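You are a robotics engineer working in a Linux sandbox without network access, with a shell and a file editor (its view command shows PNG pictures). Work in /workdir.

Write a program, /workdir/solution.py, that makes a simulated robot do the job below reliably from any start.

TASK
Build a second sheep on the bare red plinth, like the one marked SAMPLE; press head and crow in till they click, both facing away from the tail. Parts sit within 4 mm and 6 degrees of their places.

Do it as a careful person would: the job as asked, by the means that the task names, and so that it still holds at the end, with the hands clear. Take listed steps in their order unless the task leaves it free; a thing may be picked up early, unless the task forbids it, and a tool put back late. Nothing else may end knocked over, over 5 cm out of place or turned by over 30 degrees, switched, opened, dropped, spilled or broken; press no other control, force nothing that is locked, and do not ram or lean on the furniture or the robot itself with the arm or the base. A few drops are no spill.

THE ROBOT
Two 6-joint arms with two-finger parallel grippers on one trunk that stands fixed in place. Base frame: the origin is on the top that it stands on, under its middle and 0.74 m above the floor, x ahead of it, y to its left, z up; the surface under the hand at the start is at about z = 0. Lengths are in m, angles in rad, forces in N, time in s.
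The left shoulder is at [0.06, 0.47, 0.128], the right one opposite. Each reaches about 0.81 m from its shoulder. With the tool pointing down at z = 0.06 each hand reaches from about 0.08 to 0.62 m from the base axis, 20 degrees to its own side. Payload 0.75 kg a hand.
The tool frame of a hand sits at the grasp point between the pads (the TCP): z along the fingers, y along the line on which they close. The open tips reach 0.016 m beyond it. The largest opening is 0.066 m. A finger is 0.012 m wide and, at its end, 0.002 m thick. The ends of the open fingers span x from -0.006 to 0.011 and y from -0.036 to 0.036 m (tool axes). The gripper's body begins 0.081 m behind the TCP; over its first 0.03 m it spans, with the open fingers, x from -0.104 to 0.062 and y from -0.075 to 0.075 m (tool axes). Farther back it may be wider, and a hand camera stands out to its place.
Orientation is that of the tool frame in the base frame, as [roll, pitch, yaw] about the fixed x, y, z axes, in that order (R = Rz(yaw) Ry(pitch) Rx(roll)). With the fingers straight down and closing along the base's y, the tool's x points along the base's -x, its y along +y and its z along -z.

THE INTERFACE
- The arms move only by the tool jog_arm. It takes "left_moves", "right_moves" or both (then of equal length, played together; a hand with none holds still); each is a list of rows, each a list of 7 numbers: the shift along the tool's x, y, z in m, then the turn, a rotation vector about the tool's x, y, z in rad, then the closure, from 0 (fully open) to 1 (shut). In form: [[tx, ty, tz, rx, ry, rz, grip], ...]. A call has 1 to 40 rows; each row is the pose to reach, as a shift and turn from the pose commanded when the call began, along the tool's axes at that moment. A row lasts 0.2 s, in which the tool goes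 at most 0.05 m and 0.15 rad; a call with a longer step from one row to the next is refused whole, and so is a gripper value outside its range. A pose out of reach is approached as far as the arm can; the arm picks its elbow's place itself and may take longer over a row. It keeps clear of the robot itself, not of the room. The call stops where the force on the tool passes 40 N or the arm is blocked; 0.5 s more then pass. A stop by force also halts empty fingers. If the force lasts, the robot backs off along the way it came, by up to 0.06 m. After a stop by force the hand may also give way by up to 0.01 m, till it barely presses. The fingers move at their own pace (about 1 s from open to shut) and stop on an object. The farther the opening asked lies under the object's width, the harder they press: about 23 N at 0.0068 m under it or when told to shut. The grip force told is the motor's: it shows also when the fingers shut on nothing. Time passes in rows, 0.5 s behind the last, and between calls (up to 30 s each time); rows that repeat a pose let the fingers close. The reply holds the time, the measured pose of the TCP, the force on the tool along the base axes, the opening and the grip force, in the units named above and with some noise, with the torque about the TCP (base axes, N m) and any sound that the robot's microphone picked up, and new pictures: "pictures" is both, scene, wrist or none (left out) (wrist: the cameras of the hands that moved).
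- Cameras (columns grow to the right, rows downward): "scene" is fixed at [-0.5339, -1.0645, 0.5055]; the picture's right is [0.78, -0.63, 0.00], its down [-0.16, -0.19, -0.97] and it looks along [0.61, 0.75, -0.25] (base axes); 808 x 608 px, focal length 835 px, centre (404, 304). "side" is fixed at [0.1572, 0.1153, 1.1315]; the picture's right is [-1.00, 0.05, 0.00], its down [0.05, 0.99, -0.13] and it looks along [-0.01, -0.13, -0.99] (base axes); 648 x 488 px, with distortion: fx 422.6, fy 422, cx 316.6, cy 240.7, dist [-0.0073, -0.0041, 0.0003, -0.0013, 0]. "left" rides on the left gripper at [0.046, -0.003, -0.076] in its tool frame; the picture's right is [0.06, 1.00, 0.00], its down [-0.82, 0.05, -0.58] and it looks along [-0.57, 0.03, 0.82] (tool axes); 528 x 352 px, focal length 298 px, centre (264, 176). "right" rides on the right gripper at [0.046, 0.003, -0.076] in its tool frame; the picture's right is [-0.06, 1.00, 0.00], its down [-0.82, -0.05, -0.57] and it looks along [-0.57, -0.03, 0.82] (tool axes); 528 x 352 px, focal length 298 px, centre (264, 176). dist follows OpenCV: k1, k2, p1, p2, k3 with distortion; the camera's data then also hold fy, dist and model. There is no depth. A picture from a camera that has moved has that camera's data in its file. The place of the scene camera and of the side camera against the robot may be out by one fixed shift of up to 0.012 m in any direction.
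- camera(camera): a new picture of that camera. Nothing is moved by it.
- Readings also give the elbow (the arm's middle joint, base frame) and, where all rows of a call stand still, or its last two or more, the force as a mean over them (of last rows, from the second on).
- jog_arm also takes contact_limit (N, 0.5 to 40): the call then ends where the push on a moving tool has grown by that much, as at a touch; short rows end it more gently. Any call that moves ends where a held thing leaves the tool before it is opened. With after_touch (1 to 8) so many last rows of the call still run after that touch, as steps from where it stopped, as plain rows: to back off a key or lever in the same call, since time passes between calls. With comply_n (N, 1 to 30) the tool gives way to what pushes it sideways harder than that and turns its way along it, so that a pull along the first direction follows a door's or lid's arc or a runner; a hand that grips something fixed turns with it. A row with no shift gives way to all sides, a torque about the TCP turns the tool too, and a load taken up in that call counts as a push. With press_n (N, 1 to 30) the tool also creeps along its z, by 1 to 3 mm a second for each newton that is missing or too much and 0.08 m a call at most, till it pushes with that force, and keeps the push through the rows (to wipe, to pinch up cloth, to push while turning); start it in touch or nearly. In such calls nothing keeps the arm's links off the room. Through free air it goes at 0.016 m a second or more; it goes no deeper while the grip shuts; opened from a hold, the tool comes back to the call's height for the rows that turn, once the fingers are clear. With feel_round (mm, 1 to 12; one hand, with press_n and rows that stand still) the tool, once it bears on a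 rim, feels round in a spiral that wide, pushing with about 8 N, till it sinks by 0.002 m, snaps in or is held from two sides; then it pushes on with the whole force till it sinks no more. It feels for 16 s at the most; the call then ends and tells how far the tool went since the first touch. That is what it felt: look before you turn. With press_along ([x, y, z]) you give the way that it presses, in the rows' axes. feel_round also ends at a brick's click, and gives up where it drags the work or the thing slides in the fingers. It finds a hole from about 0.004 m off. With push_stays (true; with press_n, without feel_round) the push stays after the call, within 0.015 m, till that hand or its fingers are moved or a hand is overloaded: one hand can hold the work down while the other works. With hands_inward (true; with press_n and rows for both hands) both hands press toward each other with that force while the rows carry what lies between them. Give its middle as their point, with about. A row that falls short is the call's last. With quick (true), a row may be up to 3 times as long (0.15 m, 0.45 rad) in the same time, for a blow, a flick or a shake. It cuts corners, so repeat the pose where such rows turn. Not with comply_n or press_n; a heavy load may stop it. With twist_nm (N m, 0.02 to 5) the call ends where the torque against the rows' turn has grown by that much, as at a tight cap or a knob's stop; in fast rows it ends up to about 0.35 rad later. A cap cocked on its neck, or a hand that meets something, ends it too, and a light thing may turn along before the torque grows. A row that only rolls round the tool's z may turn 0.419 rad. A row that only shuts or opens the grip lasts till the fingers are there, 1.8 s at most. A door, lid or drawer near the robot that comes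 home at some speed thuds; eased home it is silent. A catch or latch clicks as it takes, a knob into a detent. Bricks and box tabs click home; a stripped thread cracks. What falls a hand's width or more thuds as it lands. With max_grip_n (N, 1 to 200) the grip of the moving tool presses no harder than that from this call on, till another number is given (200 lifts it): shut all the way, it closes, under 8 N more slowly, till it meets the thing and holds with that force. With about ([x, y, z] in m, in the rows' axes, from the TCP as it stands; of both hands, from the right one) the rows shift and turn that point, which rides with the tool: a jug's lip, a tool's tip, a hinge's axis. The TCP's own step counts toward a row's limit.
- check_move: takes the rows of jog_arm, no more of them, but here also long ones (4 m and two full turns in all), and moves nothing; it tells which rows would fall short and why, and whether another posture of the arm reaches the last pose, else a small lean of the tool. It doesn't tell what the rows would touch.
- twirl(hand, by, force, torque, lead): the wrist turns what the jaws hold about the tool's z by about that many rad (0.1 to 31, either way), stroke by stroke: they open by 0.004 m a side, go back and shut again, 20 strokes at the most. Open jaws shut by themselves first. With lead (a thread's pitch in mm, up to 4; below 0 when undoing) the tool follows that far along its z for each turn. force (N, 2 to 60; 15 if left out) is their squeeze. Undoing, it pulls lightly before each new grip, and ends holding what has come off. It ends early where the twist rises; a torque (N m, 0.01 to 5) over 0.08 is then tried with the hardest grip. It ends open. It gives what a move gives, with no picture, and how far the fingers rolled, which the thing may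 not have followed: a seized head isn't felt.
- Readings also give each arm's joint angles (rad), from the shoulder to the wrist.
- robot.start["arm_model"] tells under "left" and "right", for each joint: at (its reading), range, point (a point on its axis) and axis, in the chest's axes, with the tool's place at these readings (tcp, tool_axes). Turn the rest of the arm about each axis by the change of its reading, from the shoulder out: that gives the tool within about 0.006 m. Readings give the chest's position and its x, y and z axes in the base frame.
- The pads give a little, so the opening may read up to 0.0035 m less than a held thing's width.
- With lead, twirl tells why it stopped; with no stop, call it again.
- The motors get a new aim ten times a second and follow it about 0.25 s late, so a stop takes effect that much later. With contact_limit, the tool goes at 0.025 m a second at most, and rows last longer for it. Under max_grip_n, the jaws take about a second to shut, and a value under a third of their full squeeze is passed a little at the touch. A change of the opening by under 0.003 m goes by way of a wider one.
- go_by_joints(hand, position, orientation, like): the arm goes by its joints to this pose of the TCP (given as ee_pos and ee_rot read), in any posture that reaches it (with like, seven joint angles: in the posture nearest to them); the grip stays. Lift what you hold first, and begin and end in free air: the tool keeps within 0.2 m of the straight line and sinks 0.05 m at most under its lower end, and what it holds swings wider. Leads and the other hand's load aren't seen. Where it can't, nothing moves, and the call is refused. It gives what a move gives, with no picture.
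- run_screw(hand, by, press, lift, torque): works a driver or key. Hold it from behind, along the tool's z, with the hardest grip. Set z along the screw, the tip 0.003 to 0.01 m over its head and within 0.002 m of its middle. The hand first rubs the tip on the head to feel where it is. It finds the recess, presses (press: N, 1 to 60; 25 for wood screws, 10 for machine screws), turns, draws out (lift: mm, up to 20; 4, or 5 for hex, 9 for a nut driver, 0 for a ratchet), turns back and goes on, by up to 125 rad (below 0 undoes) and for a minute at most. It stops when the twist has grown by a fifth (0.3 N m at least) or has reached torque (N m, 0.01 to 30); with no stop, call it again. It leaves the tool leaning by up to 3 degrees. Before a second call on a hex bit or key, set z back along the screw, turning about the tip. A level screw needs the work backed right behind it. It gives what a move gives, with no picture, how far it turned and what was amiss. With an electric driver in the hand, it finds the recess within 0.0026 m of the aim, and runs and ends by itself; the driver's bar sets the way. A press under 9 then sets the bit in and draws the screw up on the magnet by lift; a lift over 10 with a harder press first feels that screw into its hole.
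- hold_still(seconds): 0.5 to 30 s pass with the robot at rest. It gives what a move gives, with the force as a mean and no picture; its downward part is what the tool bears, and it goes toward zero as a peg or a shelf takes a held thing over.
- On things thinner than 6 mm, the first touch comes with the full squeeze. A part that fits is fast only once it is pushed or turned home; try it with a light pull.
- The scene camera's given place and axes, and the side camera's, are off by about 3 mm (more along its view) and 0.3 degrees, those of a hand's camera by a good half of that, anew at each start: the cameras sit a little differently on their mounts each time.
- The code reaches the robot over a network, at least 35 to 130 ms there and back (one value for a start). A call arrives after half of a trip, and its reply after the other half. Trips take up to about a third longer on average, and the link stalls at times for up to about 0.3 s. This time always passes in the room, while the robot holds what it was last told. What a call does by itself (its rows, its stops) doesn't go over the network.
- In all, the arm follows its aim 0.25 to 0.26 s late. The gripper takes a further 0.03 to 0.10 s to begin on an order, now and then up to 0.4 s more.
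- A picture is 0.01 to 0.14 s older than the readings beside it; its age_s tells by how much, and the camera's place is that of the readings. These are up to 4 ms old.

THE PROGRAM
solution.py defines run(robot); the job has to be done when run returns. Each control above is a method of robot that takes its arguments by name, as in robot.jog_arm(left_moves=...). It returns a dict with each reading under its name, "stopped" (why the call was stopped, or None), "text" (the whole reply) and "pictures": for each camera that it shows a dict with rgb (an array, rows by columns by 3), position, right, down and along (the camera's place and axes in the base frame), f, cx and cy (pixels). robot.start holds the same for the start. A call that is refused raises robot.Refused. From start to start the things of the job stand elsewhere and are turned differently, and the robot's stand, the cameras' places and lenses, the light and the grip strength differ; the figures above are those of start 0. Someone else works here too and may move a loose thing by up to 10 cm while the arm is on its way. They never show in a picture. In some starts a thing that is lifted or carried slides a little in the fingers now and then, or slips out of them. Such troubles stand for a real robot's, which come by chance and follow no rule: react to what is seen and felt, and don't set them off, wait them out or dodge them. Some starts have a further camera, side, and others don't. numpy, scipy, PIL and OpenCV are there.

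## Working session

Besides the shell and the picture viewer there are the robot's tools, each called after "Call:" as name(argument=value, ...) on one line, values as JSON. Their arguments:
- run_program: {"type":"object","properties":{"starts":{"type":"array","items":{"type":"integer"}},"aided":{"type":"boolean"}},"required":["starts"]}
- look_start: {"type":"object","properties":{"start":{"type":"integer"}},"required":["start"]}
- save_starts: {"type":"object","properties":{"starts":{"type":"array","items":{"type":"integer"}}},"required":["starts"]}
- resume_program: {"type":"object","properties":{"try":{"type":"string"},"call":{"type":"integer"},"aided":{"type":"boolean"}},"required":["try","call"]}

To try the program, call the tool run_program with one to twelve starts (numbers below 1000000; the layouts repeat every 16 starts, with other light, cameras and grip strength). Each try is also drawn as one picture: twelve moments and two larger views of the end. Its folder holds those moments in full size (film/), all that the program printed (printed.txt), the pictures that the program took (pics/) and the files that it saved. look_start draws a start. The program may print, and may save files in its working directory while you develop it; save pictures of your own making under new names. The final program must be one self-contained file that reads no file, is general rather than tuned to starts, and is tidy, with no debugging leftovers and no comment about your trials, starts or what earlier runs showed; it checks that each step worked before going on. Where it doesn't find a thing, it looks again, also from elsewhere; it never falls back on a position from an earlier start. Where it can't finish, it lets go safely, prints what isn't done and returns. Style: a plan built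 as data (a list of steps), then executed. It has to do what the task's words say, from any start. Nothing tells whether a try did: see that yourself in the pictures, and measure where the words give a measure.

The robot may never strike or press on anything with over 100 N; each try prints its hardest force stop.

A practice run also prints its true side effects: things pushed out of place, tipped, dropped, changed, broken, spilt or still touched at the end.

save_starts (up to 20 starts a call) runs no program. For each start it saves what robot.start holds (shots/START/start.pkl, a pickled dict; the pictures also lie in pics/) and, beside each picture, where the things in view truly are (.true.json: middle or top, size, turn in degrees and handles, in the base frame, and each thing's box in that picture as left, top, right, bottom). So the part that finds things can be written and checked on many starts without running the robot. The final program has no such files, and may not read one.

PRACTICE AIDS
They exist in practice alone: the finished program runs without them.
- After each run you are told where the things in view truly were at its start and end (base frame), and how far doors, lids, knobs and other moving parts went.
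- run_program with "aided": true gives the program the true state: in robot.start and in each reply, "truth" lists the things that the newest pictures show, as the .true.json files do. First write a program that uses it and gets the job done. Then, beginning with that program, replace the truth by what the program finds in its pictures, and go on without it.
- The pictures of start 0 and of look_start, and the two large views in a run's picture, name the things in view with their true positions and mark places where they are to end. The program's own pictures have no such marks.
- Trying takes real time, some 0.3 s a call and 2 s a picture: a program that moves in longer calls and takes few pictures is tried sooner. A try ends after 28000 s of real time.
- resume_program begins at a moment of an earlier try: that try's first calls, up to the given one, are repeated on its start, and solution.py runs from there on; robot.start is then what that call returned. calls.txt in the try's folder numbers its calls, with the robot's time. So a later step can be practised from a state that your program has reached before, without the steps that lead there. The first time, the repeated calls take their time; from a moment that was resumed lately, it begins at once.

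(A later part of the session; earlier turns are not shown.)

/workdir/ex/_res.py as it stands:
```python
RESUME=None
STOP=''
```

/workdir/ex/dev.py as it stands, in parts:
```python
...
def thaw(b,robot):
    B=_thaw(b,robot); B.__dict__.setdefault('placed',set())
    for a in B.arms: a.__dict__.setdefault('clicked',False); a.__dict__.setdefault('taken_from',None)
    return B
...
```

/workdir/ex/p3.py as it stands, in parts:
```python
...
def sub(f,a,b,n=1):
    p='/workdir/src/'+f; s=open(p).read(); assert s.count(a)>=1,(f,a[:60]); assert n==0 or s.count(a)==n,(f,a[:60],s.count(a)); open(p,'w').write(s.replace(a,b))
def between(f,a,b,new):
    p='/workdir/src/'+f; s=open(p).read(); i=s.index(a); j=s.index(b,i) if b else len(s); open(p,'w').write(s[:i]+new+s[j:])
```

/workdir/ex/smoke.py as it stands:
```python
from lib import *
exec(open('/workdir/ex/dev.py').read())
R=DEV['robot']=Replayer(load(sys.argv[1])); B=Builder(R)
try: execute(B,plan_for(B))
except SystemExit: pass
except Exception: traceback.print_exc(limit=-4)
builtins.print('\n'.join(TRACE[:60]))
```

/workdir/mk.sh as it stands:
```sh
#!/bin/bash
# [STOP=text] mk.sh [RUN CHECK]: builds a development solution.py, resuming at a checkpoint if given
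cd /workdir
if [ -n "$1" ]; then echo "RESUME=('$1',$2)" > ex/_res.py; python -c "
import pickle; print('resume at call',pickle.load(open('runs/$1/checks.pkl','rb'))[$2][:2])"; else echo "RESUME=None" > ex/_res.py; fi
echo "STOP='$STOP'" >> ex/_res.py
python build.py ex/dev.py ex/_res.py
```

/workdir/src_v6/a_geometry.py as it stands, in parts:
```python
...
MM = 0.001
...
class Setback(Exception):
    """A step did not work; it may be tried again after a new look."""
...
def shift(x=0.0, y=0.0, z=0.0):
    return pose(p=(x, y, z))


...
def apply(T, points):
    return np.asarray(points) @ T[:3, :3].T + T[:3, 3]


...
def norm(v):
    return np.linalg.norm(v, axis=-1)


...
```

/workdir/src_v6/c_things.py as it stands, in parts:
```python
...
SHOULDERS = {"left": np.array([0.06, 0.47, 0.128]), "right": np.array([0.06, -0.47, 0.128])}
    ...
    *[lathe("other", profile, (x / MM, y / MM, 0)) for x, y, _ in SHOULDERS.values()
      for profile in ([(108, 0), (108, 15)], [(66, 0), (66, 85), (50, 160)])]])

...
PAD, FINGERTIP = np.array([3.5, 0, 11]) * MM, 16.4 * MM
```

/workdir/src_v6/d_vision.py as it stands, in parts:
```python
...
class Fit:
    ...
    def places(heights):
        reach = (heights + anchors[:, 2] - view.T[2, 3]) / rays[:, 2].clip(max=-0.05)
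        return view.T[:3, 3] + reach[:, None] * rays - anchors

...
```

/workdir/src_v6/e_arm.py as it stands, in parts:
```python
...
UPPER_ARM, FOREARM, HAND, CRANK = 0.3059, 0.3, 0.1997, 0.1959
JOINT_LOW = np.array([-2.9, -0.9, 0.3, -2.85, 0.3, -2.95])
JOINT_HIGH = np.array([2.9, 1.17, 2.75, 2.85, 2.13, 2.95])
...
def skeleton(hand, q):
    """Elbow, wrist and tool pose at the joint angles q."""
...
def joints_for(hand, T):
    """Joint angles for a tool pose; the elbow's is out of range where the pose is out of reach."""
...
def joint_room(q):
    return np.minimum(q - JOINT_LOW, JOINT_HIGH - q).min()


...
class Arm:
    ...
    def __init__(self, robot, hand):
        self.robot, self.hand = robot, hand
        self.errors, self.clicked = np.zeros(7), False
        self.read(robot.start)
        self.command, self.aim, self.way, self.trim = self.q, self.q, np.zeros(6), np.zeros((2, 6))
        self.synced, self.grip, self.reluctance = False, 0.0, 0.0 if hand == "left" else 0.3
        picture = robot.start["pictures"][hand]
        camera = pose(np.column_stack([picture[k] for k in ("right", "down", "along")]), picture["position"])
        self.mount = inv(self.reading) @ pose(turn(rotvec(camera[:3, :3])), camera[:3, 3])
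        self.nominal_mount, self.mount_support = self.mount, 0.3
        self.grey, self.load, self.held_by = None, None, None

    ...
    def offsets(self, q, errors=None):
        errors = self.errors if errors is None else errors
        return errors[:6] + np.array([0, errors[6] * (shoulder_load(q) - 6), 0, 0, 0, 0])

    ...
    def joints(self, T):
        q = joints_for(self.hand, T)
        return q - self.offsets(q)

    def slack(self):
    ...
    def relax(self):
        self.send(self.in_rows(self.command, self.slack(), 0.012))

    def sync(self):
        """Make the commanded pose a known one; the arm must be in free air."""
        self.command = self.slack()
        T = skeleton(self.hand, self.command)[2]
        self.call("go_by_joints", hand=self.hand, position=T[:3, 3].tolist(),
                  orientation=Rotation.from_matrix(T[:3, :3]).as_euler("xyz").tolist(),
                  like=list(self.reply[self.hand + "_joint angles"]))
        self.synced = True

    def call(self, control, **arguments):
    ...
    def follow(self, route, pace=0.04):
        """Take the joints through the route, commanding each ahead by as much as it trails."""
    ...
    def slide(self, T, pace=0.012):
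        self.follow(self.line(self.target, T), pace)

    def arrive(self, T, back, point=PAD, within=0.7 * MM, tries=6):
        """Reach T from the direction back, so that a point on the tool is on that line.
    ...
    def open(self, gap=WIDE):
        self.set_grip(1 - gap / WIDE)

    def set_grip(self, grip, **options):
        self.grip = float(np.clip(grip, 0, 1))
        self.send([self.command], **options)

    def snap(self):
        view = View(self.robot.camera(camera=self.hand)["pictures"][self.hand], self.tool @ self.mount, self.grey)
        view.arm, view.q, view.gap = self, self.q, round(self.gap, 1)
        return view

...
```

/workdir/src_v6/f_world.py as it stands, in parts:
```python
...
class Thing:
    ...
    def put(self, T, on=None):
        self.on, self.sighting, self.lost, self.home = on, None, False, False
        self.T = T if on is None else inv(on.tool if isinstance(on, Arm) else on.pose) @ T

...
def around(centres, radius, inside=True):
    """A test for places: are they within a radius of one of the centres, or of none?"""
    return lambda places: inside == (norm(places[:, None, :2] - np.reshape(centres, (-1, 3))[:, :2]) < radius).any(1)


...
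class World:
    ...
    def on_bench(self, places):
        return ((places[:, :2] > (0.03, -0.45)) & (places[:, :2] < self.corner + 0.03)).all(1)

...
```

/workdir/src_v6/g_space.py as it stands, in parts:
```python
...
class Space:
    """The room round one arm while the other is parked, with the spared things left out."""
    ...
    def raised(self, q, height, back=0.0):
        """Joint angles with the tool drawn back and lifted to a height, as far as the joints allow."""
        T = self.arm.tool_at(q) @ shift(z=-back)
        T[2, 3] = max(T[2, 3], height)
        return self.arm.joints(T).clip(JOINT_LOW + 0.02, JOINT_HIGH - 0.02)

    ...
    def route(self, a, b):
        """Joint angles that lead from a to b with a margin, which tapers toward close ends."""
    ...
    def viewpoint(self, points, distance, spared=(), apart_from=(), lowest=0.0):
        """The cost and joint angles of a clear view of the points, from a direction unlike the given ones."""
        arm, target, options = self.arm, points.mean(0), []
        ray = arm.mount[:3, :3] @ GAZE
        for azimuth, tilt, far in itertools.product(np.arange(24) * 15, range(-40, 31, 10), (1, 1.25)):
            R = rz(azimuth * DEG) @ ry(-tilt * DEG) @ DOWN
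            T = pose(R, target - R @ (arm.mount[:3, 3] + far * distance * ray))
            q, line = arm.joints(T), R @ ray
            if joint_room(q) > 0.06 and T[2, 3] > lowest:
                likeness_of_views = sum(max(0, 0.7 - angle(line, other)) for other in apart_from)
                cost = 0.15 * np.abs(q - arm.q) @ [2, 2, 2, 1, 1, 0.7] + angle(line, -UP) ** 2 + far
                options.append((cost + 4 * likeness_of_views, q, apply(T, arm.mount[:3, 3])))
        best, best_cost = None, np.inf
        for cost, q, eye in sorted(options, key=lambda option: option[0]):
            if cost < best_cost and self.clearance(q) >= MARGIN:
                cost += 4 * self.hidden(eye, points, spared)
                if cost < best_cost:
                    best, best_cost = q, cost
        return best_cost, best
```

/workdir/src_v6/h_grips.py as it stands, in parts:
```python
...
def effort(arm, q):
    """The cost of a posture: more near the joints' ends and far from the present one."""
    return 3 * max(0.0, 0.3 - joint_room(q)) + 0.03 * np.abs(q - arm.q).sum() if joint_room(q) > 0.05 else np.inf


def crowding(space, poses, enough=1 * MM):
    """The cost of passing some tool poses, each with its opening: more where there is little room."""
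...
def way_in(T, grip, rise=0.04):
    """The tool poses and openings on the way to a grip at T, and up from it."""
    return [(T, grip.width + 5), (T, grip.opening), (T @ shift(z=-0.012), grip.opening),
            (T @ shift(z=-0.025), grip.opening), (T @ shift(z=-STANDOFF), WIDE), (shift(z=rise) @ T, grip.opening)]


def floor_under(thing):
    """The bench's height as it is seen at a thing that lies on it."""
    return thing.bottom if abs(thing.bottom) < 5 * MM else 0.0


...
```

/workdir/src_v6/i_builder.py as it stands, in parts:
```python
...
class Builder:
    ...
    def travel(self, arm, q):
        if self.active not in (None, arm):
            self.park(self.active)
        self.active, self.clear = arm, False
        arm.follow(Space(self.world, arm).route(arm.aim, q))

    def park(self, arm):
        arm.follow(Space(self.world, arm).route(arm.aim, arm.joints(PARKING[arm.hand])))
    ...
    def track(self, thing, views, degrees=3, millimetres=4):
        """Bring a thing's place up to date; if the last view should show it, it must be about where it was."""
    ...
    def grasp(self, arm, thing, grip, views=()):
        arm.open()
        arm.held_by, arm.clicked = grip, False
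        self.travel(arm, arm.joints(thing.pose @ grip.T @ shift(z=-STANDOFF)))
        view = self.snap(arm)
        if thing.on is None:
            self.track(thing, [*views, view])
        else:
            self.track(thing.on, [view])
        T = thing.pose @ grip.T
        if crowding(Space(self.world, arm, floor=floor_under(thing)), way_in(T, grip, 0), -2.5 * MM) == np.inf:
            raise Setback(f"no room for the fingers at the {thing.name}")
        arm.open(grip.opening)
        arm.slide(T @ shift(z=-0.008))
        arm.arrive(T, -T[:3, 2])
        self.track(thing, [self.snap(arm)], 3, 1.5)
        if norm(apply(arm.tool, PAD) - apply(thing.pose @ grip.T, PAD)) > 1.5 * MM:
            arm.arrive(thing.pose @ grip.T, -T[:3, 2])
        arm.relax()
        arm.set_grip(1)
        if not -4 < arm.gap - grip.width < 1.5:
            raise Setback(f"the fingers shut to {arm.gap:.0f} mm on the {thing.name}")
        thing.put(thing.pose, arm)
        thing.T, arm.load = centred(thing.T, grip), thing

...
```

```bash
cd /workdir/ex; cat > q1.py <<'E'
from p3 import *
sub('e_arm.py','JOINT_LOW = np.array([-2.9, -0.9, 0.3, -2.85','JOINT_LOW = np.array([-2.9, -0.9, 0.4, -2.85')
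sub('e_arm.py','''        q = joints_for(self.hand, T)
        return q - self.offsets(q)
''','''        """The readings at which the tool is at T; the elbow is never straight, since it could fold the wrong way."""
        q = joints_for(self.hand, T)
        q -= self.offsets(q)
        q[2] = max(q[2], JOINT_LOW[2] - 0.02)
        return q

    @contextlib.contextmanager
    def trying(self, q):
        """A posture at which something goes wrong is shunned from then on."""
        try:
            yield
        except Setback:
            self.shunned.append(q)
            raise

    def dislike(self, q):
        return sum(2 * max(0.0, 1 - np.abs(q - other).max() / 0.5) for other in self.shunned)
''')
sub('e_arm.py','''        T = skeleton(self.hand, self.command)[2]
        self.call("go_by_joints"''','''        T, like = skeleton(self.hand, self.command)[2], list(self.reply[self.hand + "_joint angles"])
        like[1], like[3] = self.command[1:3].tolist()
        self.call("go_by_joints"''')
sub('e_arm.py','''.tolist(),
                  like=list(self.reply[self.hand + "_joint angles"]))''','''.tolist(), like=like)''')
sub('e_arm.py','self.errors, self.clicked = np.zeros(7), False','self.errors, self.clicked, self.shunned = np.zeros(7), False, []')
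sub('g_space.py','''        return self.arm.joints(T).clip(JOINT_LOW + 0.02, JOINT_HIGH - 0.02)''','''        return self.arm.joints(T).clip(JOINT_LOW + (0.02, 0.02, 0.12, 0.02, 0.02, 0.02), JOINT_HIGH - 0.02)''')
sub('g_space.py','''cost + 4 * likeness_of_views, q''','''cost + 4 * likeness_of_views + arm.dislike(q), q''')
sub('h_grips.py','''    return 3 * max(0.0, 0.3 - joint_room(q)) + 0.03 * np.abs(q - arm.q).sum() if joint_room(q) > 0.05 else np.inf
''','''    room = joint_room(q)
    return 3 * max(0.0, 0.3 - room) + 0.03 * np.abs(q - arm.q).sum() + arm.dislike(q) if room > 0.05 else np.inf
''')
sub('i_builder.py','''        arm.follow(Space(self.world, arm).route(arm.aim, q))

    def park''','''        with arm.trying(q):
            arm.follow(Space(self.world, arm).route(arm.aim, q))

    def park''')
between('i_builder.py','''        if crowding(Space(self.world, arm, floor=floor_under(thing)), way_in(T''','''        thing.put(thing.pose, arm)''','''        with arm.trying(arm.joints(T)):
            if crowding(Space(self.world, arm, floor=floor_under(thing)), way_in(T, grip, 0), -2.5 * MM) == np.inf:
                raise Setback(f"no room for the fingers at the {thing.name}")
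            arm.open(grip.opening)
            arm.slide(T @ shift(z=-0.008))
            miss = arm.arrive(T, -T[:3, 2])
            self.track(thing, [self.snap(arm)], 3, 1.5)
            if norm(apply(arm.tool, PAD) - apply(thing.pose @ grip.T, PAD)) > 1.5 * MM:
                miss = arm.arrive(thing.pose @ grip.T, -T[:3, 2])
            if norm(miss) > 6 * MM:
                raise Setback(f"the fingers did not get to the {thing.name}")
            arm.relax()
            arm.set_grip(1)
            if not -4 < arm.gap - grip.width < 1.5:
                raise Setback(f"the fingers shut to {arm.gap:.0f} mm on the {thing.name}")
''')
sub('c_things.py','[(66, 0), (66, 85), (50, 160)]','[(66, 0), (72, 130), (60, 185)]')
sub('f_world.py','''        return ((places[:, :2] > (0.03, -0.45)) & (places[:, :2] < self.corner + 0.03)).all(1)''','''        within = ((places[:, :2] > (0.03, -0.45)) & (places[:, :2] < self.corner + 0.03)).all(1)
        return within & around(list(SHOULDERS.values()), 0.115, False)(places)''')
E
python q1.py; sed -i "s/a.__dict__.setdefault('taken_from',None)/a.__dict__.setdefault('shunned',[])/" dev.py; (OMP_NUM_THREADS=1 timeout 550 python feas.py 1 10 > ../v/f1.txt &  OMP_NUM_THREADS=1 timeout 550 python feas.py 2 10 > ../v/f2.txt; wait); cat ../v/f1.txt ../v/f2.txt
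```

```text
372 83 14 | head l 1.7 s70 yaw -0 pl10 | crow l 2.1 s70 yaw -75 >-0l(0.0) pl0
370 75 79 | head l 1.9 s70 yaw 90 >0l(0.0) pl0 | crow l 1.2 s75 yaw -0 pl10
416 47 97 | head l 1.2 s70 yaw -0 pl10 | crow l 2.2 s70 yaw 165 >124r(1.0) >0l(2.4) pl20
382 56 -66 | head l 1.2 s70 yaw -0 pl20 | crow l 2.0 s75 yaw 30 >0l(0.0) pl0
387 48 -154 | head l 2.1 s65 yaw 75 >0r(0.7) pl10 | crow l 1.8 s75 yaw -0 pl10
238 60 -107 | head l 1.3 s70 yaw -0 pl0 | crow l 1.0 s70 yaw -0 pl0
391 64 84 | head l 1.2 s70 yaw -0 pl0 | crow l 2.2 s70 yaw -150 >-75l(0.7) >-0l(1.4) pl10
281 35 -2 | head l 1.9 s70 yaw 0 pl0 | crow l 1.0 s70 yaw 0 pl0
128 151 -46 | head l 1.9 s70 yaw -30 >-0l(0.0) pl0 | crow l 1.9 s70 yaw -45 >-0l(0.0) pl0
161 90 22 | head l 1.9 s70 yaw 120 >0l(0.0) pl0 | crow l 2.6 s70 yaw -150 >-0l(0.0) pl0
414 98 66 | head l 2.0 s70 yaw 120 >0l(0.0) pl0 | crow l 2.6 s70 yaw -135 >-0l(1.7) pl10
378 37 -107 | head l 2.2 s75 yaw 45 >0l(0.7) pl20 | crow l 2.2 s75 yaw 90 >0l(0.3) pl10
385 37 -166 | head l 2.1 s70 yaw -120 >-0l(0.3) pl10 | crow l 2.2 s75 yaw 150 >75l(0.7) >0l(1.4) pl10
377 62 -4 | head l 1.9 s70 yaw -30 >-0l(0.7) pl10 | crow l 1.6 s70 yaw 0 pl0
378 34 173 | head l 1.0 s70 yaw 0 pl10 | crow l 1.0 s70 yaw 0 pl10
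222 43 -40 | head l 1.2 s70 yaw 0 pl0 | crow l 3.0 s70 yaw -60 >-0l(0.0) pl0
428 46 -105 | head l 2.0 s65 yaw 45 >0r(2.1) pl20 | crow l 2.0 s70 yaw 105 >0l(0.7) pl10
367 47 -113 | head l 1.8 s70 yaw 30 >0l(0.7) pl10 | crow l 1.1 s70 yaw 0 pl0
374 44 172 | head l 2.0 s75 yaw -90 >-0l(0.0) pl0 | crow l 2.6 s70 yaw -150 >-75r(1.0) >-0l(0.3) pl10
148 99 43 | head l 2.0 s70 yaw 105 >0l(0.0) pl0 | crow l 2.7 s70 yaw -165 >-0l(0.0) pl0
```

```bash
cd /workdir; ./mk.sh; cd ex; OMP_NUM_THREADS=1 timeout 300 python smoke.py 2>&1 | tail -5
```

```text
2152 lines
Traceback (most recent call last):
  File "/workdir/ex/smoke.py", line 3, in <module>
    R=DEV['robot']=Replayer(load(sys.argv[1])); B=Builder(R)
                                 ~~~~~~~~^^^
IndexError: list index out of range
```

```bash
cd /workdir/ex; cat smoke.py; OMP_NUM_THREADS=1 timeout 400 python smoke.py 020_start52 2>&1 | tail -8
```

```text
from lib import *
exec(open('/workdir/ex/dev.py').read())
R=DEV['robot']=Replayer(load(sys.argv[1])); B=Builder(R)
try: execute(B,plan_for(B))
except SystemExit: pass
except Exception: traceback.print_exc(limit=-4)
builtins.print('\n'.join(TRACE[:60]))
c9 search plinth s=0.86/63 m=0.65 at [306.  75.  20.] tilt 0
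c9 search body s=0.82/79 m=0.70 at [427. 233.  30.] tilt 0
c11 search plinth s=0.66/63 m=0.82 at [298.  61.  20.] tilt 0
c11 search sample s=0.79/219 m=0.84 at [581.  95.  97.] tilt 0
c13 search block s=0.70/76 m=0.67 at [ 307. -119.   12.] tilt 0
c13 search head s=0.67/33 m=0.59 at [380.  36.  14.] tilt 66
c20 search block -
c26 search body -
```

Call:
run_program(starts=[38,56,62,64,66,67,68,69,70,71,72,73], aided=true)

```text
start 38: the program ran to its end; ended at 634 s after 420 calls; force stops 0; side effects: none; picture: runs/021_start38/film.png
truly, at the start (base frame, m): red drilled plinth middle [0.403, 0.052, 0.02], turned 53.0 degrees; black dowel leg middle [0.249, 0.266, 0.048], turned -90.0 degrees; black dowel leg middle [0.301, 0.266, 0.048], turned -90.0 degrees; black dowel leg middle [0.249, 0.214, 0.048], turned -90.0 degrees; black dowel leg middle [0.301, 0.214, 0.048], turned -90.0 degrees; woolly sheep body middle [0.312, 0.334, 0.03], turned -163.0 degrees; black sheep head middle [0.167, -0.036, 0.012], turned -3.0 degrees; wooden crow middle [0.422, -0.152, 0.009], turned -3.0 degrees; yellow acorn finial middle [0.274, -0.296, 0.175], turned -90.0 degrees; round lantern roof middle [0.305, -0.35, 0.189], turned -90.0 degrees; yellow acorn finial middle [0.367, -0.35, 0.175], turned -90.0 degrees; finished sample sheep middle [0.577, 0.083, 0.097], turned -92.0 degrees; white chimney middle [0.305, -0.35, 0.086], turned -90.0 degrees; yellow acorn finial middle [0.274, -0.404, 0.175], turned -90.0 degrees; black candle lantern middle [0.305, -0.35, 0.084], turned -90.0 degrees
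truly, at the end (base frame, m): red drilled plinth middle [0.403, 0.052, 0.02], turned 53.0 degrees; black dowel leg middle [0.411, 0.085, 0.06], turned -113.0 degrees; black dowel leg middle [0.431, 0.07, 0.06], turned 155.0 degrees; black dowel leg middle [0.374, 0.035, 0.06], turned -93.0 degrees; black dowel leg middle [0.394, 0.02, 0.06], turned -96.0 degrees; woolly sheep body middle [0.399, 0.048, 0.115], turned -127.0 degrees; black sheep head middle [0.43, 0.088, 0.162], turned -126.0 degrees; wooden crow middle [0.385, 0.028, 0.162], turned -127.0 degrees; yellow acorn finial middle [0.274, -0.404, 0.175], turned -90.0 degrees; yellow acorn finial middle [0.367, -0.35, 0.175], turned -90.0 degrees; round lantern roof middle [0.305, -0.35, 0.189], turned -90.0 degrees; yellow acorn finial middle [0.274, -0.296, 0.175], turned -90.0 degrees; cracked chimney middle [0.315, -0.505, 0.062], turned -90.0 degrees; white chimney middle [0.305, -0.35, 0.086], turned -90.0 degrees; black candle lantern middle [0.305, -0.35, 0.084], turned -90.0 degrees; scrap tray middle [0.325, -0.64, 0.015], turned -90.0 degrees
put the crow in place: the left arm was stopped: stopped in row 8 (left hand): the held thing left the tool; the commanded pose is now the measured one
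The second sheep is built.
wall 840

start 56: the program ran to its end; ended at 593 s after 401 calls; force stops 0; side effects: none; picture: runs/021_start56/film.png
truly, at the start (base frame, m): red drilled plinth middle [0.274, 0.186, 0.02], turned 97.0 degrees; black dowel leg middle [0.199, 0.366, 0.048], turned -90.0 degrees; black dowel leg middle [0.251, 0.366, 0.048], turned -90.0 degrees; black dowel leg middle [0.199, 0.314, 0.048], turned -90.0 degrees; black dowel leg middle [0.251, 0.314, 0.048], turned -90.0 degrees; woolly sheep body middle [0.366, 0.407, 0.03], turned 75.0 degrees; black sheep head middle [0.103, 0.049, 0.012], turned -46.0 degrees; wooden crow middle [0.281, -0.077, 0.014], turned 108.0 degrees; cracked chimney middle [0.265, -0.405, 0.062], turned -90.0 degrees; yellow acorn finial middle [0.317, -0.25, 0.175], turned -90.0 degrees; yellow acorn finial middle [0.224, -0.304, 0.175], turned -90.0 degrees; scrap tray middle [0.275, -0.54, 0.015], turned -90.0 degrees; leaflet middle [0.584, -0.33, 0.133], turned -90.0 degrees; round lantern roof middle [0.255, -0.25, 0.189], turned -90.0 degrees; white chimney middle [0.255, -0.25, 0.086], turned -90.0 degrees; black candle lantern middle [0.255, -0.25, 0.084], turned -90.0 degrees
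truly, at the end (base frame, m): red drilled plinth middle [0.274, 0.186, 0.02], turned 97.0 degrees; black dowel leg middle [0.258, 0.215, 0.06], turned -97.0 degrees; black dowel leg middle [0.283, 0.218, 0.06], turned -116.0 degrees; black dowel leg middle [0.265, 0.154, 0.06], turned -84.0 degrees; black dowel leg middle [0.29, 0.157, 0.06], turned -97.0 degrees; woolly sheep body middle [0.274, 0.191, 0.115], turned 97.0 degrees; black sheep head middle [0.279, 0.141, 0.162], turned 97.0 degrees; wooden crow middle [0.271, 0.216, 0.162], turned 97.0 degrees; yellow acorn finial middle [0.224, -0.304, 0.175], turned -90.0 degrees; yellow acorn finial middle [0.317, -0.25, 0.175], turned -90.0 degrees; cracked chimney middle [0.265, -0.405, 0.062], turned -90.0 degrees; round lantern roof middle [0.255, -0.25, 0.189], turned -90.0 degrees; yellow acorn finial middle [0.224, -0.196, 0.175], turned -90.0 degrees; scrap tray middle [0.275, -0.54, 0.015], turned -90.0 degrees; white chimney middle [0.255, -0.25, 0.086], turned -90.0 degrees; black candle lantern middle [0.255, -0.25, 0.084], turned -90.0 degrees
The second sheep is built.
wall 857

start 62: the program ran to its end; ended at 829 s after 562 calls; force stops 0; side effects: none; picture: runs/021_start62/film.png
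truly, at the start (base frame, m): red drilled plinth middle [0.133, 0.256, 0.02], turned 82.0 degrees; black dowel leg middle [0.249, 0.366, 0.048], turned -90.0 degrees; black dowel leg middle [0.301, 0.366, 0.048], turned -90.0 degrees; black dowel leg middle [0.249, 0.314, 0.048], turned -90.0 degrees; black dowel leg middle [0.301, 0.314, 0.048], turned -90.0 degrees; woolly sheep body middle [0.423, 0.208, 0.03], turned 54.0 degrees; black sheep head middle [0.186, 0.037, 0.012], turned 45.0 degrees; wooden crow middle [0.303, -0.109, 0.009], turned -18.0 degrees; cracked chimney middle [0.315, -0.405, 0.062], turned -90.0 degrees; yellow acorn finial middle [0.274, -0.304, 0.175], turned -90.0 degrees; scrap tray middle [0.325, -0.54, 0.015], turned -90.0 degrees; yellow acorn finial middle [0.367, -0.25, 0.175], turned -90.0 degrees; round lantern roof middle [0.305, -0.25, 0.189], turned -90.0 degrees; white chimney middle [0.305, -0.25, 0.086], turned -90.0 degrees; leaflet middle [0.634, -0.33, 0.133], turned -90.0 degrees; black candle lantern middle [0.305, -0.25, 0.084], turned -90.0 degrees
truly, at the end (base frame, m): red drilled plinth middle [0.133, 0.256, 0.02], turned 82.0 degrees; black dowel leg middle [0.141, 0.223, 0.06], turned -130.0 degrees; black dowel leg middle [0.116, 0.227, 0.06], turned -131.0 degrees; black dowel leg middle [0.149, 0.285, 0.06], turned -86.0 degrees; black dowel leg middle [0.124, 0.288, 0.06], turned -131.0 degrees; woolly sheep body middle [0.133, 0.261, 0.115], turned 83.0 degrees; black sheep head middle [0.127, 0.211, 0.162], turned 83.0 degrees; wooden crow middle [0.136, 0.286, 0.162], turned 82.0 degrees; yellow acorn finial middle [0.274, -0.304, 0.175], turned -90.0 degrees; cracked chimney middle [0.315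, -0.405, 0.062], turned -90.0 degrees; yellow acorn finial middle [0.367, -0.25, 0.175], turned -90.0 degrees; round lantern roof middle [0.305, -0.25, 0.189], turned -90.0 degrees; yellow acorn finial middle [0.274, -0.196, 0.175], turned -90.0 degrees; scrap tray middle [0.325, -0.54, 0.015], turned -90.0 degrees; white chimney middle [0.305, -0.25, 0.086], turned -90.0 degrees; black candle lantern middle [0.305, -0.25, 0.084], turned -90.0 degrees
put the body in place: the body is not where it was
The second sheep is built.
wall 1131

start 64: the program ran to its end; ended at 540 s after 379 calls; force stops 0; side effects: none; picture: runs/021_start64/film.png
truly, at the start (base frame, m): red drilled plinth middle [0.322, 0.173, 0.02], turned 179.0 degrees; black dowel leg middle [0.199, 0.366, 0.048], turned -90.0 degrees; black dowel leg middle [0.251, 0.366, 0.048], turned -90.0 degrees; black dowel leg middle [0.199, 0.314, 0.048], turned -90.0 degrees; black dowel leg middle [0.251, 0.314, 0.048], turned -90.0 degrees; woolly sheep body middle [0.4, 0.369, 0.03], turned -97.0 degrees; black sheep head middle [0.103, -0.097, 0.012], turned -7.0 degrees; wooden crow middle [0.149, 0.069, 0.009], turned 65.0 degrees; cracked chimney middle [0.265, -0.405, 0.062], turned -90.0 degrees; yellow acorn finial middle [0.317, -0.25, 0.175], turned -90.0 degrees; yellow acorn finial middle [0.224, -0.304, 0.175], turned -90.0 degrees; scrap tray middle [0.275, -0.54, 0.015], turned -90.0 degrees; leaflet middle [0.584, -0.33, 0.133], turned -90.0 degrees; round lantern roof middle [0.255, -0.25, 0.189], turned -90.0 degrees; white chimney middle [0.255, -0.25, 0.086], turned -90.0 degrees; black candle lantern middle [0.255, -0.25, 0.084], turned -90.0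 degrees
truly, at the end (base frame, m): red drilled plinth middle [0.322, 0.173, 0.02], turned 179.0 degrees; black dowel leg middle [0.353, 0.185, 0.06], turned -84.0 degrees; black dowel leg middle [0.353, 0.16, 0.06], turned -122.0 degrees; black dowel leg middle [0.291, 0.186, 0.06], turned -90.0 degrees; black dowel leg middle [0.291, 0.161, 0.06], turned -103.0 degrees; woolly sheep body middle [0.317, 0.173, 0.115], turned 179.0 degrees; black sheep head middle [0.367, 0.173, 0.162], turned 180.0 degrees; wooden crow middle [0.292, 0.173, 0.162], turned -180.0 degrees; yellow acorn finial middle [0.224, -0.304, 0.175], turned -90.0 degrees; yellow acorn finial middle [0.317, -0.25, 0.175], turned -90.0 degrees; cracked chimney middle [0.265, -0.405, 0.062], turned -90.0 degrees; round lantern roof middle [0.255, -0.25, 0.189], turned -90.0 degrees; yellow acorn finial middle [0.224, -0.196, 0.175], turned -90.0 degrees; scrap tray middle [0.275, -0.54, 0.015], turned -90.0 degrees; white chimney middle [0.255, -0.25, 0.086], turned -90.0 degrees; leaflet middle [0.584, -0.33, 0.133], turned -90.0 degrees
put the crow in place: the crow is not where it was
The second sheep is built.
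wall 739

start 66: the program ran to its end; ended at 655 s after 464 calls; force stops 0; side effects: none; picture: runs/021_start66/film.png
truly, at the start (base frame, m): red drilled plinth middle [0.37, 0.083, 0.02], turned -177.0 degrees; black dowel leg middle [0.249, 0.266, 0.048], turned -90.0 degrees; black dowel leg middle [0.301, 0.266, 0.048], turned -90.0 degrees; black dowel leg middle [0.249, 0.214, 0.048], turned -90.0 degrees; black dowel leg middle [0.301, 0.214, 0.048], turned -90.0 degrees; woolly sheep body middle [0.502, 0.234, 0.03], turned -42.0 degrees; black sheep head middle [0.21, 0.058, 0.012], turned -26.0 degrees; wooden crow middle [0.449, -0.064, 0.009], turned -97.0 degrees; yellow acorn finial middle [0.367, -0.35, 0.175], turned -90.0 degrees; yellow acorn finial middle [0.274, -0.404, 0.175], turned -90.0 degrees; round lantern roof middle [0.305, -0.35, 0.189], turned -90.0 degrees; cracked chimney middle [0.315, -0.505, 0.062], turned -90.0 degrees; white chimney middle [0.305, -0.35, 0.086], turned -90.0 degrees; yellow acorn finial middle [0.274, -0.296, 0.175], turned -90.0 degrees; black candle lantern middle [0.305, -0.35, 0.084], turned -90.0 degrees; leaflet middle [0.634, -0.43, 0.133], turned -90.0 degrees
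truly, at the end (base frame, m): red drilled plinth middle [0.37, 0.083, 0.02], turned -177.0 degrees; black dowel leg middle [0.339, 0.094, 0.06], turned -99.0 degrees; black dowel leg middle [0.401, 0.097, 0.06], turned -89.0 degrees; black dowel leg middle [0.34, 0.069, 0.06], turned -100.0 degrees; black dowel leg middle [0.402, 0.072, 0.06], turned -137.0 degrees; woolly sheep body middle [0.376, 0.083, 0.115], turned 3.0 degrees; black sheep head middle [0.326, 0.081, 0.162], turned 1.0 degrees; wooden crow middle [0.401, 0.084, 0.162], turned 3.0 degrees; yellow acorn finial middle [0.274, -0.404, 0.175], turned -90.0 degrees; yellow acorn finial middle [0.367, -0.35, 0.175], turned -90.0 degrees; round lantern roof middle [0.305, -0.35, 0.189], turned -90.0 degrees; yellow acorn finial middle [0.274, -0.296, 0.175], turned -90.0 degrees; cracked chimney middle [0.315, -0.505, 0.062], turned -90.0 degrees; white chimney middle [0.305, -0.35, 0.086], turned -90.0 degrees; black candle lantern middle [0.305, -0.35, 0.084], turned -90.0 degrees; scrap tray middle [0.325, -0.64, 0.015], turned -90.0 degrees
lay the head ready: the fingers shut to 30 mm on the head
turn the crow away from the tail: the crow is not where it was
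turn the crow away from the tail: the crow is not where it was
turn the crow away from the tail: the crow is not where it was
The second sheep is built.
wall 879

start 67: the program ran to its end; ended at 596 s after 431 calls; force stops 0; side effects: none; picture: runs/021_start67/film.png
truly, at the start (base frame, m): red drilled plinth middle [0.398, 0.064, 0.02], turned -44.0 degrees; black dowel leg middle [0.249, 0.266, 0.048], turned -90.0 degrees; black dowel leg middle [0.301, 0.266, 0.048], turned -90.0 degrees; black dowel leg middle [0.249, 0.214, 0.048], turned -90.0 degrees; black dowel leg middle [0.301, 0.214, 0.048], turned -90.0 degrees; woolly sheep body middle [0.398, 0.27, 0.03], turned 107.0 degrees; black sheep head middle [0.21, 0.097, 0.012], turned 33.0 degrees; wooden crow middle [0.412, -0.205, 0.009], turned 135.0 degrees; yellow acorn finial middle [0.274, -0.296, 0.175], turned -90.0 degrees; round lantern roof middle [0.305, -0.35, 0.189], turned -90.0 degrees; yellow acorn finial middle [0.367, -0.35, 0.175], turned -90.0 degrees; finished sample sheep middle [0.597, 0.087, 0.097], turned -101.0 degrees; black candle lantern middle [0.305, -0.35, 0.084], turned -90.0 degrees
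truly, at the end (base frame, m): red drilled plinth middle [0.398, 0.064, 0.02], turned -44.0 degrees; black dowel leg middle [0.384, 0.094, 0.06], turned -90.0 degrees; black dowel leg middle [0.429, 0.052, 0.06], turned -99.0 degrees; black dowel leg middle [0.367, 0.076, 0.06], turned -76.0 degrees; black dowel leg middle [0.412, 0.034, 0.06], turned -43.0 degrees; woolly sheep body middle [0.402, 0.06, 0.115], turned -43.0 degrees; black sheep head middle [0.365, 0.095, 0.162], turned -43.0 degrees; wooden crow middle [0.42, 0.044, 0.162], turned -43.0 degrees; yellow acorn finial middle [0.367, -0.35, 0.175], turned -90.0 degrees; round lantern roof middle [0.305, -0.35, 0.189], turned -90.0 degrees; yellow acorn finial middle [0.274, -0.296, 0.175], turned -90.0 degrees; cracked chimney middle [0.315, -0.505, 0.062], turned -90.0 degrees; black candle lantern middle [0.305, -0.35, 0.084], turned -90.0 degrees; scrap tray middle [0.325, -0.64, 0.015], turned -90.0 degrees; leaflet middle [0.634, -0.43, 0.133], turned -90.0 degrees
The second sheep is built.
wall 851

start 68: the program ran to its end; ended at 597 s after 414 calls; force stops 0; side effects: none; picture: runs/021_start68/film.png
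truly, at the start (base frame, m): red drilled plinth middle [0.281, 0.072, 0.02], turned -79.0 degrees; black dowel leg middle [0.249, 0.266, 0.048], turned -90.0 degrees; black dowel leg middle [0.301, 0.266, 0.048], turned -90.0 degrees; black dowel leg middle [0.249, 0.214, 0.048], turned -90.0 degrees; black dowel leg middle [0.301, 0.214, 0.048], turned -90.0 degrees; woolly sheep body middle [0.42, 0.217, 0.03], turned -105.0 degrees; black sheep head middle [0.378, 0.032, 0.012], turned -115.0 degrees; wooden crow middle [0.381, -0.259, 0.008], turned 38.0 degrees; yellow acorn finial middle [0.367, -0.35, 0.175], turned -90.0 degrees; yellow acorn finial middle [0.274, -0.404, 0.175], turned -90.0 degrees; round lantern roof middle [0.305, -0.35, 0.189], turned -90.0 degrees; cracked chimney middle [0.315, -0.505, 0.062], turned -90.0 degrees; white chimney middle [0.305, -0.35, 0.086], turned -90.0 degrees; yellow acorn finial middle [0.274, -0.296, 0.175], turned -90.0 degrees; black candle lantern middle [0.305, -0.35, 0.084], turned -90.0 degrees; leaflet middle [0.634, -0.43, 0.133], turned -90.0 degrees
truly, at the end (base frame, m): red drilled plinth middle [0.281, 0.072, 0.02], turned -79.0 degrees; black dowel leg middle [0.263, 0.1, 0.06], turned -109.0 degrees; black dowel leg middle [0.287, 0.105, 0.06], turned -75.0 degrees; black dowel leg middle [0.274, 0.039, 0.06], turned -94.0 degrees; black dowel leg middle [0.299, 0.044, 0.06], turned -93.0 degrees; woolly sheep body middle [0.28, 0.077, 0.115], turned 100.0 degrees; black sheep head middle [0.289, 0.028, 0.162], turned 100.0 degrees; wooden crow middle [0.275, 0.101, 0.162], turned 100.0 degrees; yellow acorn finial middle [0.274, -0.404, 0.175], turned -90.0 degrees; yellow acorn finial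 middle [0.367, -0.35, 0.175], turned -90.0 degrees; round lantern roof middle [0.305, -0.35, 0.189], turned -90.0 degrees; yellow acorn finial middle [0.274, -0.296, 0.175], turned -90.0 degrees; cracked chimney middle [0.315, -0.505, 0.062], turned -90.0 degrees; white chimney middle [0.305, -0.35, 0.086], turned -90.0 degrees; black candle lantern middle [0.305, -0.35, 0.084], turned -90.0 degrees; scrap tray middle [0.325, -0.64, 0.015], turned -90.0 degrees
The second sheep is built.
wall 806

start 69: the program ran to its end; ended at 484 s after 341 calls; force stops 0; side effects: none; picture: runs/021_start69/film.png
truly, at the start (base frame, m): red drilled plinth middle [0.278, 0.092, 0.02], turned -3.0 degrees; black dowel leg middle [0.249, 0.266, 0.048], turned -90.0 degrees; black dowel leg middle [0.301, 0.266, 0.048], turned -90.0 degrees; black dowel leg middle [0.249, 0.214, 0.048], turned -90.0 degrees; black dowel leg middle [0.301, 0.214, 0.048], turned -90.0 degrees; woolly sheep body middle [0.491, 0.296, 0.03], turned -79.0 degrees; black sheep head middle [0.17, -0.159, 0.012], turned 1.0 degrees; wooden crow middle [0.162, 0.019, 0.009], turned -14.0 degrees; yellow acorn finial middle [0.274, -0.296, 0.175], turned -90.0 degrees; finished sample sheep middle [0.529, 0.025, 0.097], turned -73.0 degrees; round lantern roof middle [0.305, -0.35, 0.189], turned -90.0 degrees; yellow acorn finial middle [0.367, -0.35, 0.175], turned -90.0 degrees; white chimney middle [0.305, -0.35, 0.086], turned -90.0 degrees; black candle lantern middle [0.305, -0.35, 0.084], turned -90.0 degrees; yellow acorn finial middle [0.274, -0.404, 0.175], turned -90.0 degrees
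truly, at the end (base frame, m): red drilled plinth middle [0.278, 0.092, 0.02], turned -3.0 degrees; black dowel leg middle [0.246, 0.081, 0.06], turned -105.0 degrees; black dowel leg middle [0.247, 0.106, 0.06], turned -106.0 degrees; black dowel leg middle [0.308, 0.078, 0.06], turned -105.0 degrees; black dowel leg middle [0.309, 0.103, 0.06], turned -94.0 degrees; woolly sheep body middle [0.272, 0.093, 0.115], turned 178.0 degrees; black sheep head middle [0.322, 0.091, 0.162], turned 178.0 degrees; wooden crow middle [0.248, 0.094, 0.162], turned 176.0 degrees; yellow acorn finial middle [0.274, -0.404, 0.175], turned -90.0 degrees; yellow acorn finial middle [0.367, -0.35, 0.175], turned -90.0 degrees; round lantern roof middle [0.305, -0.35, 0.189], turned -90.0 degrees; yellow acorn finial middle [0.274, -0.296, 0.175], turned -90.0 degrees; cracked chimney middle [0.315, -0.505, 0.062], turned -90.0 degrees; white chimney middle [0.305, -0.35, 0.086], turned -90.0 degrees; black candle lantern middle [0.305, -0.35, 0.084], turned -90.0 degrees; scrap tray middle [0.325, -0.64, 0.015], turned -90.0 degrees
The second sheep is built.
wall 662

start 70: the program ran to its end; ended at 522 s after 359 calls; force stops 0; side effects: none; picture: runs/021_start70/film.png
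truly, at the start (base frame, m): red drilled plinth middle [0.403, 0.052, 0.02], turned 53.0 degrees; black dowel leg middle [0.249, 0.266, 0.048], turned -90.0 degrees; black dowel leg middle [0.301, 0.266, 0.048], turned -90.0 degrees; black dowel leg middle [0.249, 0.214, 0.048], turned -90.0 degrees; black dowel leg middle [0.301, 0.214, 0.048], turned -90.0 degrees; woolly sheep body middle [0.312, 0.334, 0.03], turned -163.0 degrees; black sheep head middle [0.167, -0.036, 0.012], turned -3.0 degrees; wooden crow middle [0.422, -0.151, 0.009], turned -3.0 degrees; yellow acorn finial middle [0.274, -0.296, 0.175], turned -90.0 degrees; round lantern roof middle [0.305, -0.35, 0.189], turned -90.0 degrees; yellow acorn finial middle [0.367, -0.35, 0.175], turned -90.0 degrees; finished sample sheep middle [0.577, 0.083, 0.097], turned -92.0 degrees; white chimney middle [0.305, -0.35, 0.086], turned -90.0 degrees; yellow acorn finial middle [0.274, -0.404, 0.175], turned -90.0 degrees; black candle lantern middle [0.305, -0.35, 0.084], turned -90.0 degrees
truly, at the end (base frame, m): red drilled plinth middle [0.403, 0.052, 0.02], turned 53.0 degrees; black dowel leg middle [0.374, 0.035, 0.06], turned -95.0 degrees; black dowel leg middle [0.411, 0.084, 0.06], turned -98.0 degrees; black dowel leg middle [0.394, 0.02, 0.06], turned 52.0 degrees; black dowel leg middle [0.431, 0.069, 0.06], turned 112.0 degrees; woolly sheep body middle [0.4, 0.048, 0.115], turned -127.0 degrees; black sheep head middle [0.43, 0.088, 0.162], turned -126.0 degrees; wooden crow middle [0.385, 0.028, 0.162], turned -127.0 degrees; yellow acorn finial middle [0.274, -0.404, 0.175], turned -90.0 degrees; yellow acorn finial middle [0.367, -0.35, 0.175], turned -90.0 degrees; round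 lantern roof middle [0.305, -0.35, 0.189], turned -90.0 degrees; yellow acorn finial middle [0.274, -0.296, 0.175], turned -90.0 degrees; cracked chimney middle [0.315, -0.505, 0.062], turned -90.0 degrees; white chimney middle [0.305, -0.35, 0.086], turned -90.0 degrees; black candle lantern middle [0.305, -0.35, 0.084], turned -90.0 degrees; scrap tray middle [0.325, -0.64, 0.015], turned -90.0 degrees
The second sheep is built.
wall 717

start 71: the program ran to its end; ended at 541 s after 399 calls; force stops 0; side effects: none; picture: runs/021_start71/film.png
truly, at the start (base frame, m): red drilled plinth middle [0.386, 0.063, 0.02], turned 101.0 degrees; black dowel leg middle [0.249, 0.316, 0.048], turned -90.0 degrees; black dowel leg middle [0.301, 0.316, 0.048], turned -90.0 degrees; black dowel leg middle [0.249, 0.264, 0.048], turned -90.0 degrees; black dowel leg middle [0.301, 0.264, 0.048], turned -90.0 degrees; woolly sheep body middle [0.233, 0.144, 0.03], turned 90.0 degrees; black sheep head middle [0.197, -0.073, 0.012], turned 120.0 degrees; wooden crow middle [0.466, -0.07, 0.009], turned 167.0 degrees; yellow acorn finial middle [0.274, -0.246, 0.175], turned -90.0 degrees; round lantern roof middle [0.305, -0.3, 0.189], turned -90.0 degrees; finished sample sheep middle [0.546, 0.095, 0.097], turned -87.0 degrees; black candle lantern middle [0.305, -0.3, 0.084], turned -90.0 degrees
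truly, at the end (base frame, m): red drilled plinth middle [0.386, 0.063, 0.02], turned 101.0 degrees; black dowel leg middle [0.392, 0.095, 0.06], turned -91.0 degrees; black dowel leg middle [0.404, 0.034, 0.06], turned -111.0 degrees; black dowel leg middle [0.368, 0.09, 0.06], turned -79.0 degrees; black dowel leg middle [0.38, 0.03, 0.06], turned -80.0 degrees; woolly sheep body middle [0.385, 0.068, 0.115], turned 101.0 degrees; black sheep head middle [0.394, 0.019, 0.162], turned 100.0 degrees; wooden crow middle [0.38, 0.092, 0.162], turned 99.0 degrees; yellow acorn finial middle [0.367, -0.3, 0.175], turned -90.0 degrees; round lantern roof middle [0.305, -0.3, 0.189], turned -90.0 degrees; cracked chimney middle [0.315, -0.455, 0.062], turned -90.0 degrees; yellow acorn finial middle [0.274, -0.246, 0.175], turned -90.0 degrees; white chimney middle [0.305, -0.3, 0.086], turned -90.0 degrees; scrap tray middle [0.325, -0.59, 0.015], turned -90.0 degrees; black candle lantern middle [0.305, -0.3, 0.084], turned -90.0 degrees; leaflet middle [0.634, -0.38, 0.133], turned -90.0 degrees
put the body in place: the left arm was stopped: stopped in row 6 (left hand): the held thing left the tool; the commanded pose is now the measured one
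The second sheep is built.
wall 765

start 72: the program ran to its end; ended at 515 s after 357 calls; force stops 0; side effects: none; picture: runs/021_start72/film.png
truly, at the start (base frame, m): red drilled plinth middle [0.274, 0.186, 0.02], turned 97.0 degrees; black dowel leg middle [0.199, 0.366, 0.048], turned -90.0 degrees; black dowel leg middle [0.251, 0.366, 0.048], turned -90.0 degrees; black dowel leg middle [0.199, 0.314, 0.048], turned -90.0 degrees; black dowel leg middle [0.251, 0.314, 0.048], turned -90.0 degrees; woolly sheep body middle [0.366, 0.407, 0.03], turned 75.0 degrees; black sheep head middle [0.103, 0.049, 0.012], turned -46.0 degrees; wooden crow middle [0.281, -0.077, 0.014], turned 108.0 degrees; cracked chimney middle [0.265, -0.405, 0.062], turned -90.0 degrees; yellow acorn finial middle [0.317, -0.25, 0.175], turned -90.0 degrees; yellow acorn finial middle [0.224, -0.304, 0.175], turned -90.0 degrees; scrap tray middle [0.275, -0.54, 0.015], turned -90.0 degrees; leaflet middle [0.584, -0.33, 0.133], turned -90.0 degrees; round lantern roof middle [0.255, -0.25, 0.189], turned -90.0 degrees; white chimney middle [0.255, -0.25, 0.086], turned -90.0 degrees; black candle lantern middle [0.255, -0.25, 0.084], turned -90.0 degrees
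truly, at the end (base frame, m): red drilled plinth middle [0.274, 0.186, 0.02], turned 97.0 degrees; black dowel leg middle [0.29, 0.157, 0.06], turned -116.0 degrees; black dowel leg middle [0.265, 0.154, 0.06], turned -116.0 degrees; black dowel leg middle [0.283, 0.218, 0.06], turned -71.0 degrees; black dowel leg middle [0.258, 0.215, 0.06], turned -95.0 degrees; woolly sheep body middle [0.274, 0.191, 0.115], turned 97.0 degrees; black sheep head middle [0.279, 0.142, 0.162], turned 97.0 degrees; wooden crow middle [0.27, 0.216, 0.162], turned 98.0 degrees; yellow acorn finial middle [0.224, -0.304, 0.175], turned -90.0 degrees; yellow acorn finial middle [0.317, -0.25, 0.175], turned -90.0 degrees; cracked chimney middle [0.265, -0.405, 0.062], turned -90.0 degrees; round lantern roof middle [0.255, -0.25, 0.189], turned -90.0 degrees; scrap tray middle [0.275, -0.54, 0.015], turned -90.0 degrees; yellow acorn finial middle [0.224, -0.196, 0.175], turned -90.0 degrees; white chimney middle [0.255, -0.25, 0.086], turned -90.0 degrees; black candle lantern middle [0.255, -0.25, 0.084], turned -90.0 degrees
The second sheep is built.
wall 757

start 73: the program ran to its end; ended at 485 s after 350 calls; force stops 0; side effects: none; picture: runs/021_start73/film.png
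truly, at the start (base frame, m): red drilled plinth middle [0.227, 0.066, 0.02], turned 176.0 degrees; black dowel leg middle [0.249, 0.316, 0.048], turned -90.0 degrees; black dowel leg middle [0.301, 0.316, 0.048], turned -90.0 degrees; black dowel leg middle [0.249, 0.264, 0.048], turned -90.0 degrees; black dowel leg middle [0.301, 0.264, 0.048], turned -90.0 degrees; woolly sheep body middle [0.435, 0.203, 0.03], turned -60.0 degrees; black sheep head middle [0.204, 0.249, 0.012], turned 144.0 degrees; wooden crow middle [0.212, -0.077, 0.008], turned 63.0 degrees; cracked chimney middle [0.315, -0.455, 0.062], turned -90.0 degrees; yellow acorn finial middle [0.274, -0.354, 0.175], turned -90.0 degrees; yellow acorn finial middle [0.367, -0.3, 0.175], turned -90.0 degrees; round lantern roof middle [0.305, -0.3, 0.189], turned -90.0 degrees; white chimney middle [0.305, -0.3, 0.086], turned -90.0 degrees; scrap tray middle [0.325, -0.59, 0.015], turned -90.0 degrees; yellow acorn finial middle [0.274, -0.246, 0.175], turned -90.0 degrees; black candle lantern middle [0.305, -0.3, 0.084], turned -90.0 degrees
truly, at the end (base frame, m): red drilled plinth middle [0.227, 0.066, 0.02], turned 176.0 degrees; black dowel leg middle [0.259, 0.077, 0.06], turned -107.0 degrees; black dowel leg middle [0.257, 0.052, 0.06], turned -151.0 degrees; black dowel leg middle [0.197, 0.081, 0.06], turned -107.0 degrees; black dowel leg middle [0.195, 0.055, 0.06], turned -139.0 degrees; woolly sheep body middle [0.232, 0.066, 0.115], turned -3.0 degrees; black sheep head middle [0.182, 0.069, 0.163], turned -4.0 degrees; wooden crow middle [0.257, 0.064, 0.162], turned -3.0 degrees; yellow acorn finial middle [0.274, -0.354, 0.175], turned -90.0 degrees; yellow acorn finial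 middle [0.367, -0.3, 0.175], turned -90.0 degrees; round lantern roof middle [0.305, -0.3, 0.189], turned -90.0 degrees; cracked chimney middle [0.315, -0.455, 0.062], turned -90.0 degrees; yellow acorn finial middle [0.274, -0.246, 0.175], turned -90.0 degrees; white chimney middle [0.305, -0.3, 0.086], turned -90.0 degrees; scrap tray middle [0.325, -0.59, 0.015], turned -90.0 degrees; black candle lantern middle [0.305, -0.3, 0.084], turned -90.0 degrees
The second sheep is built.
wall 688
```

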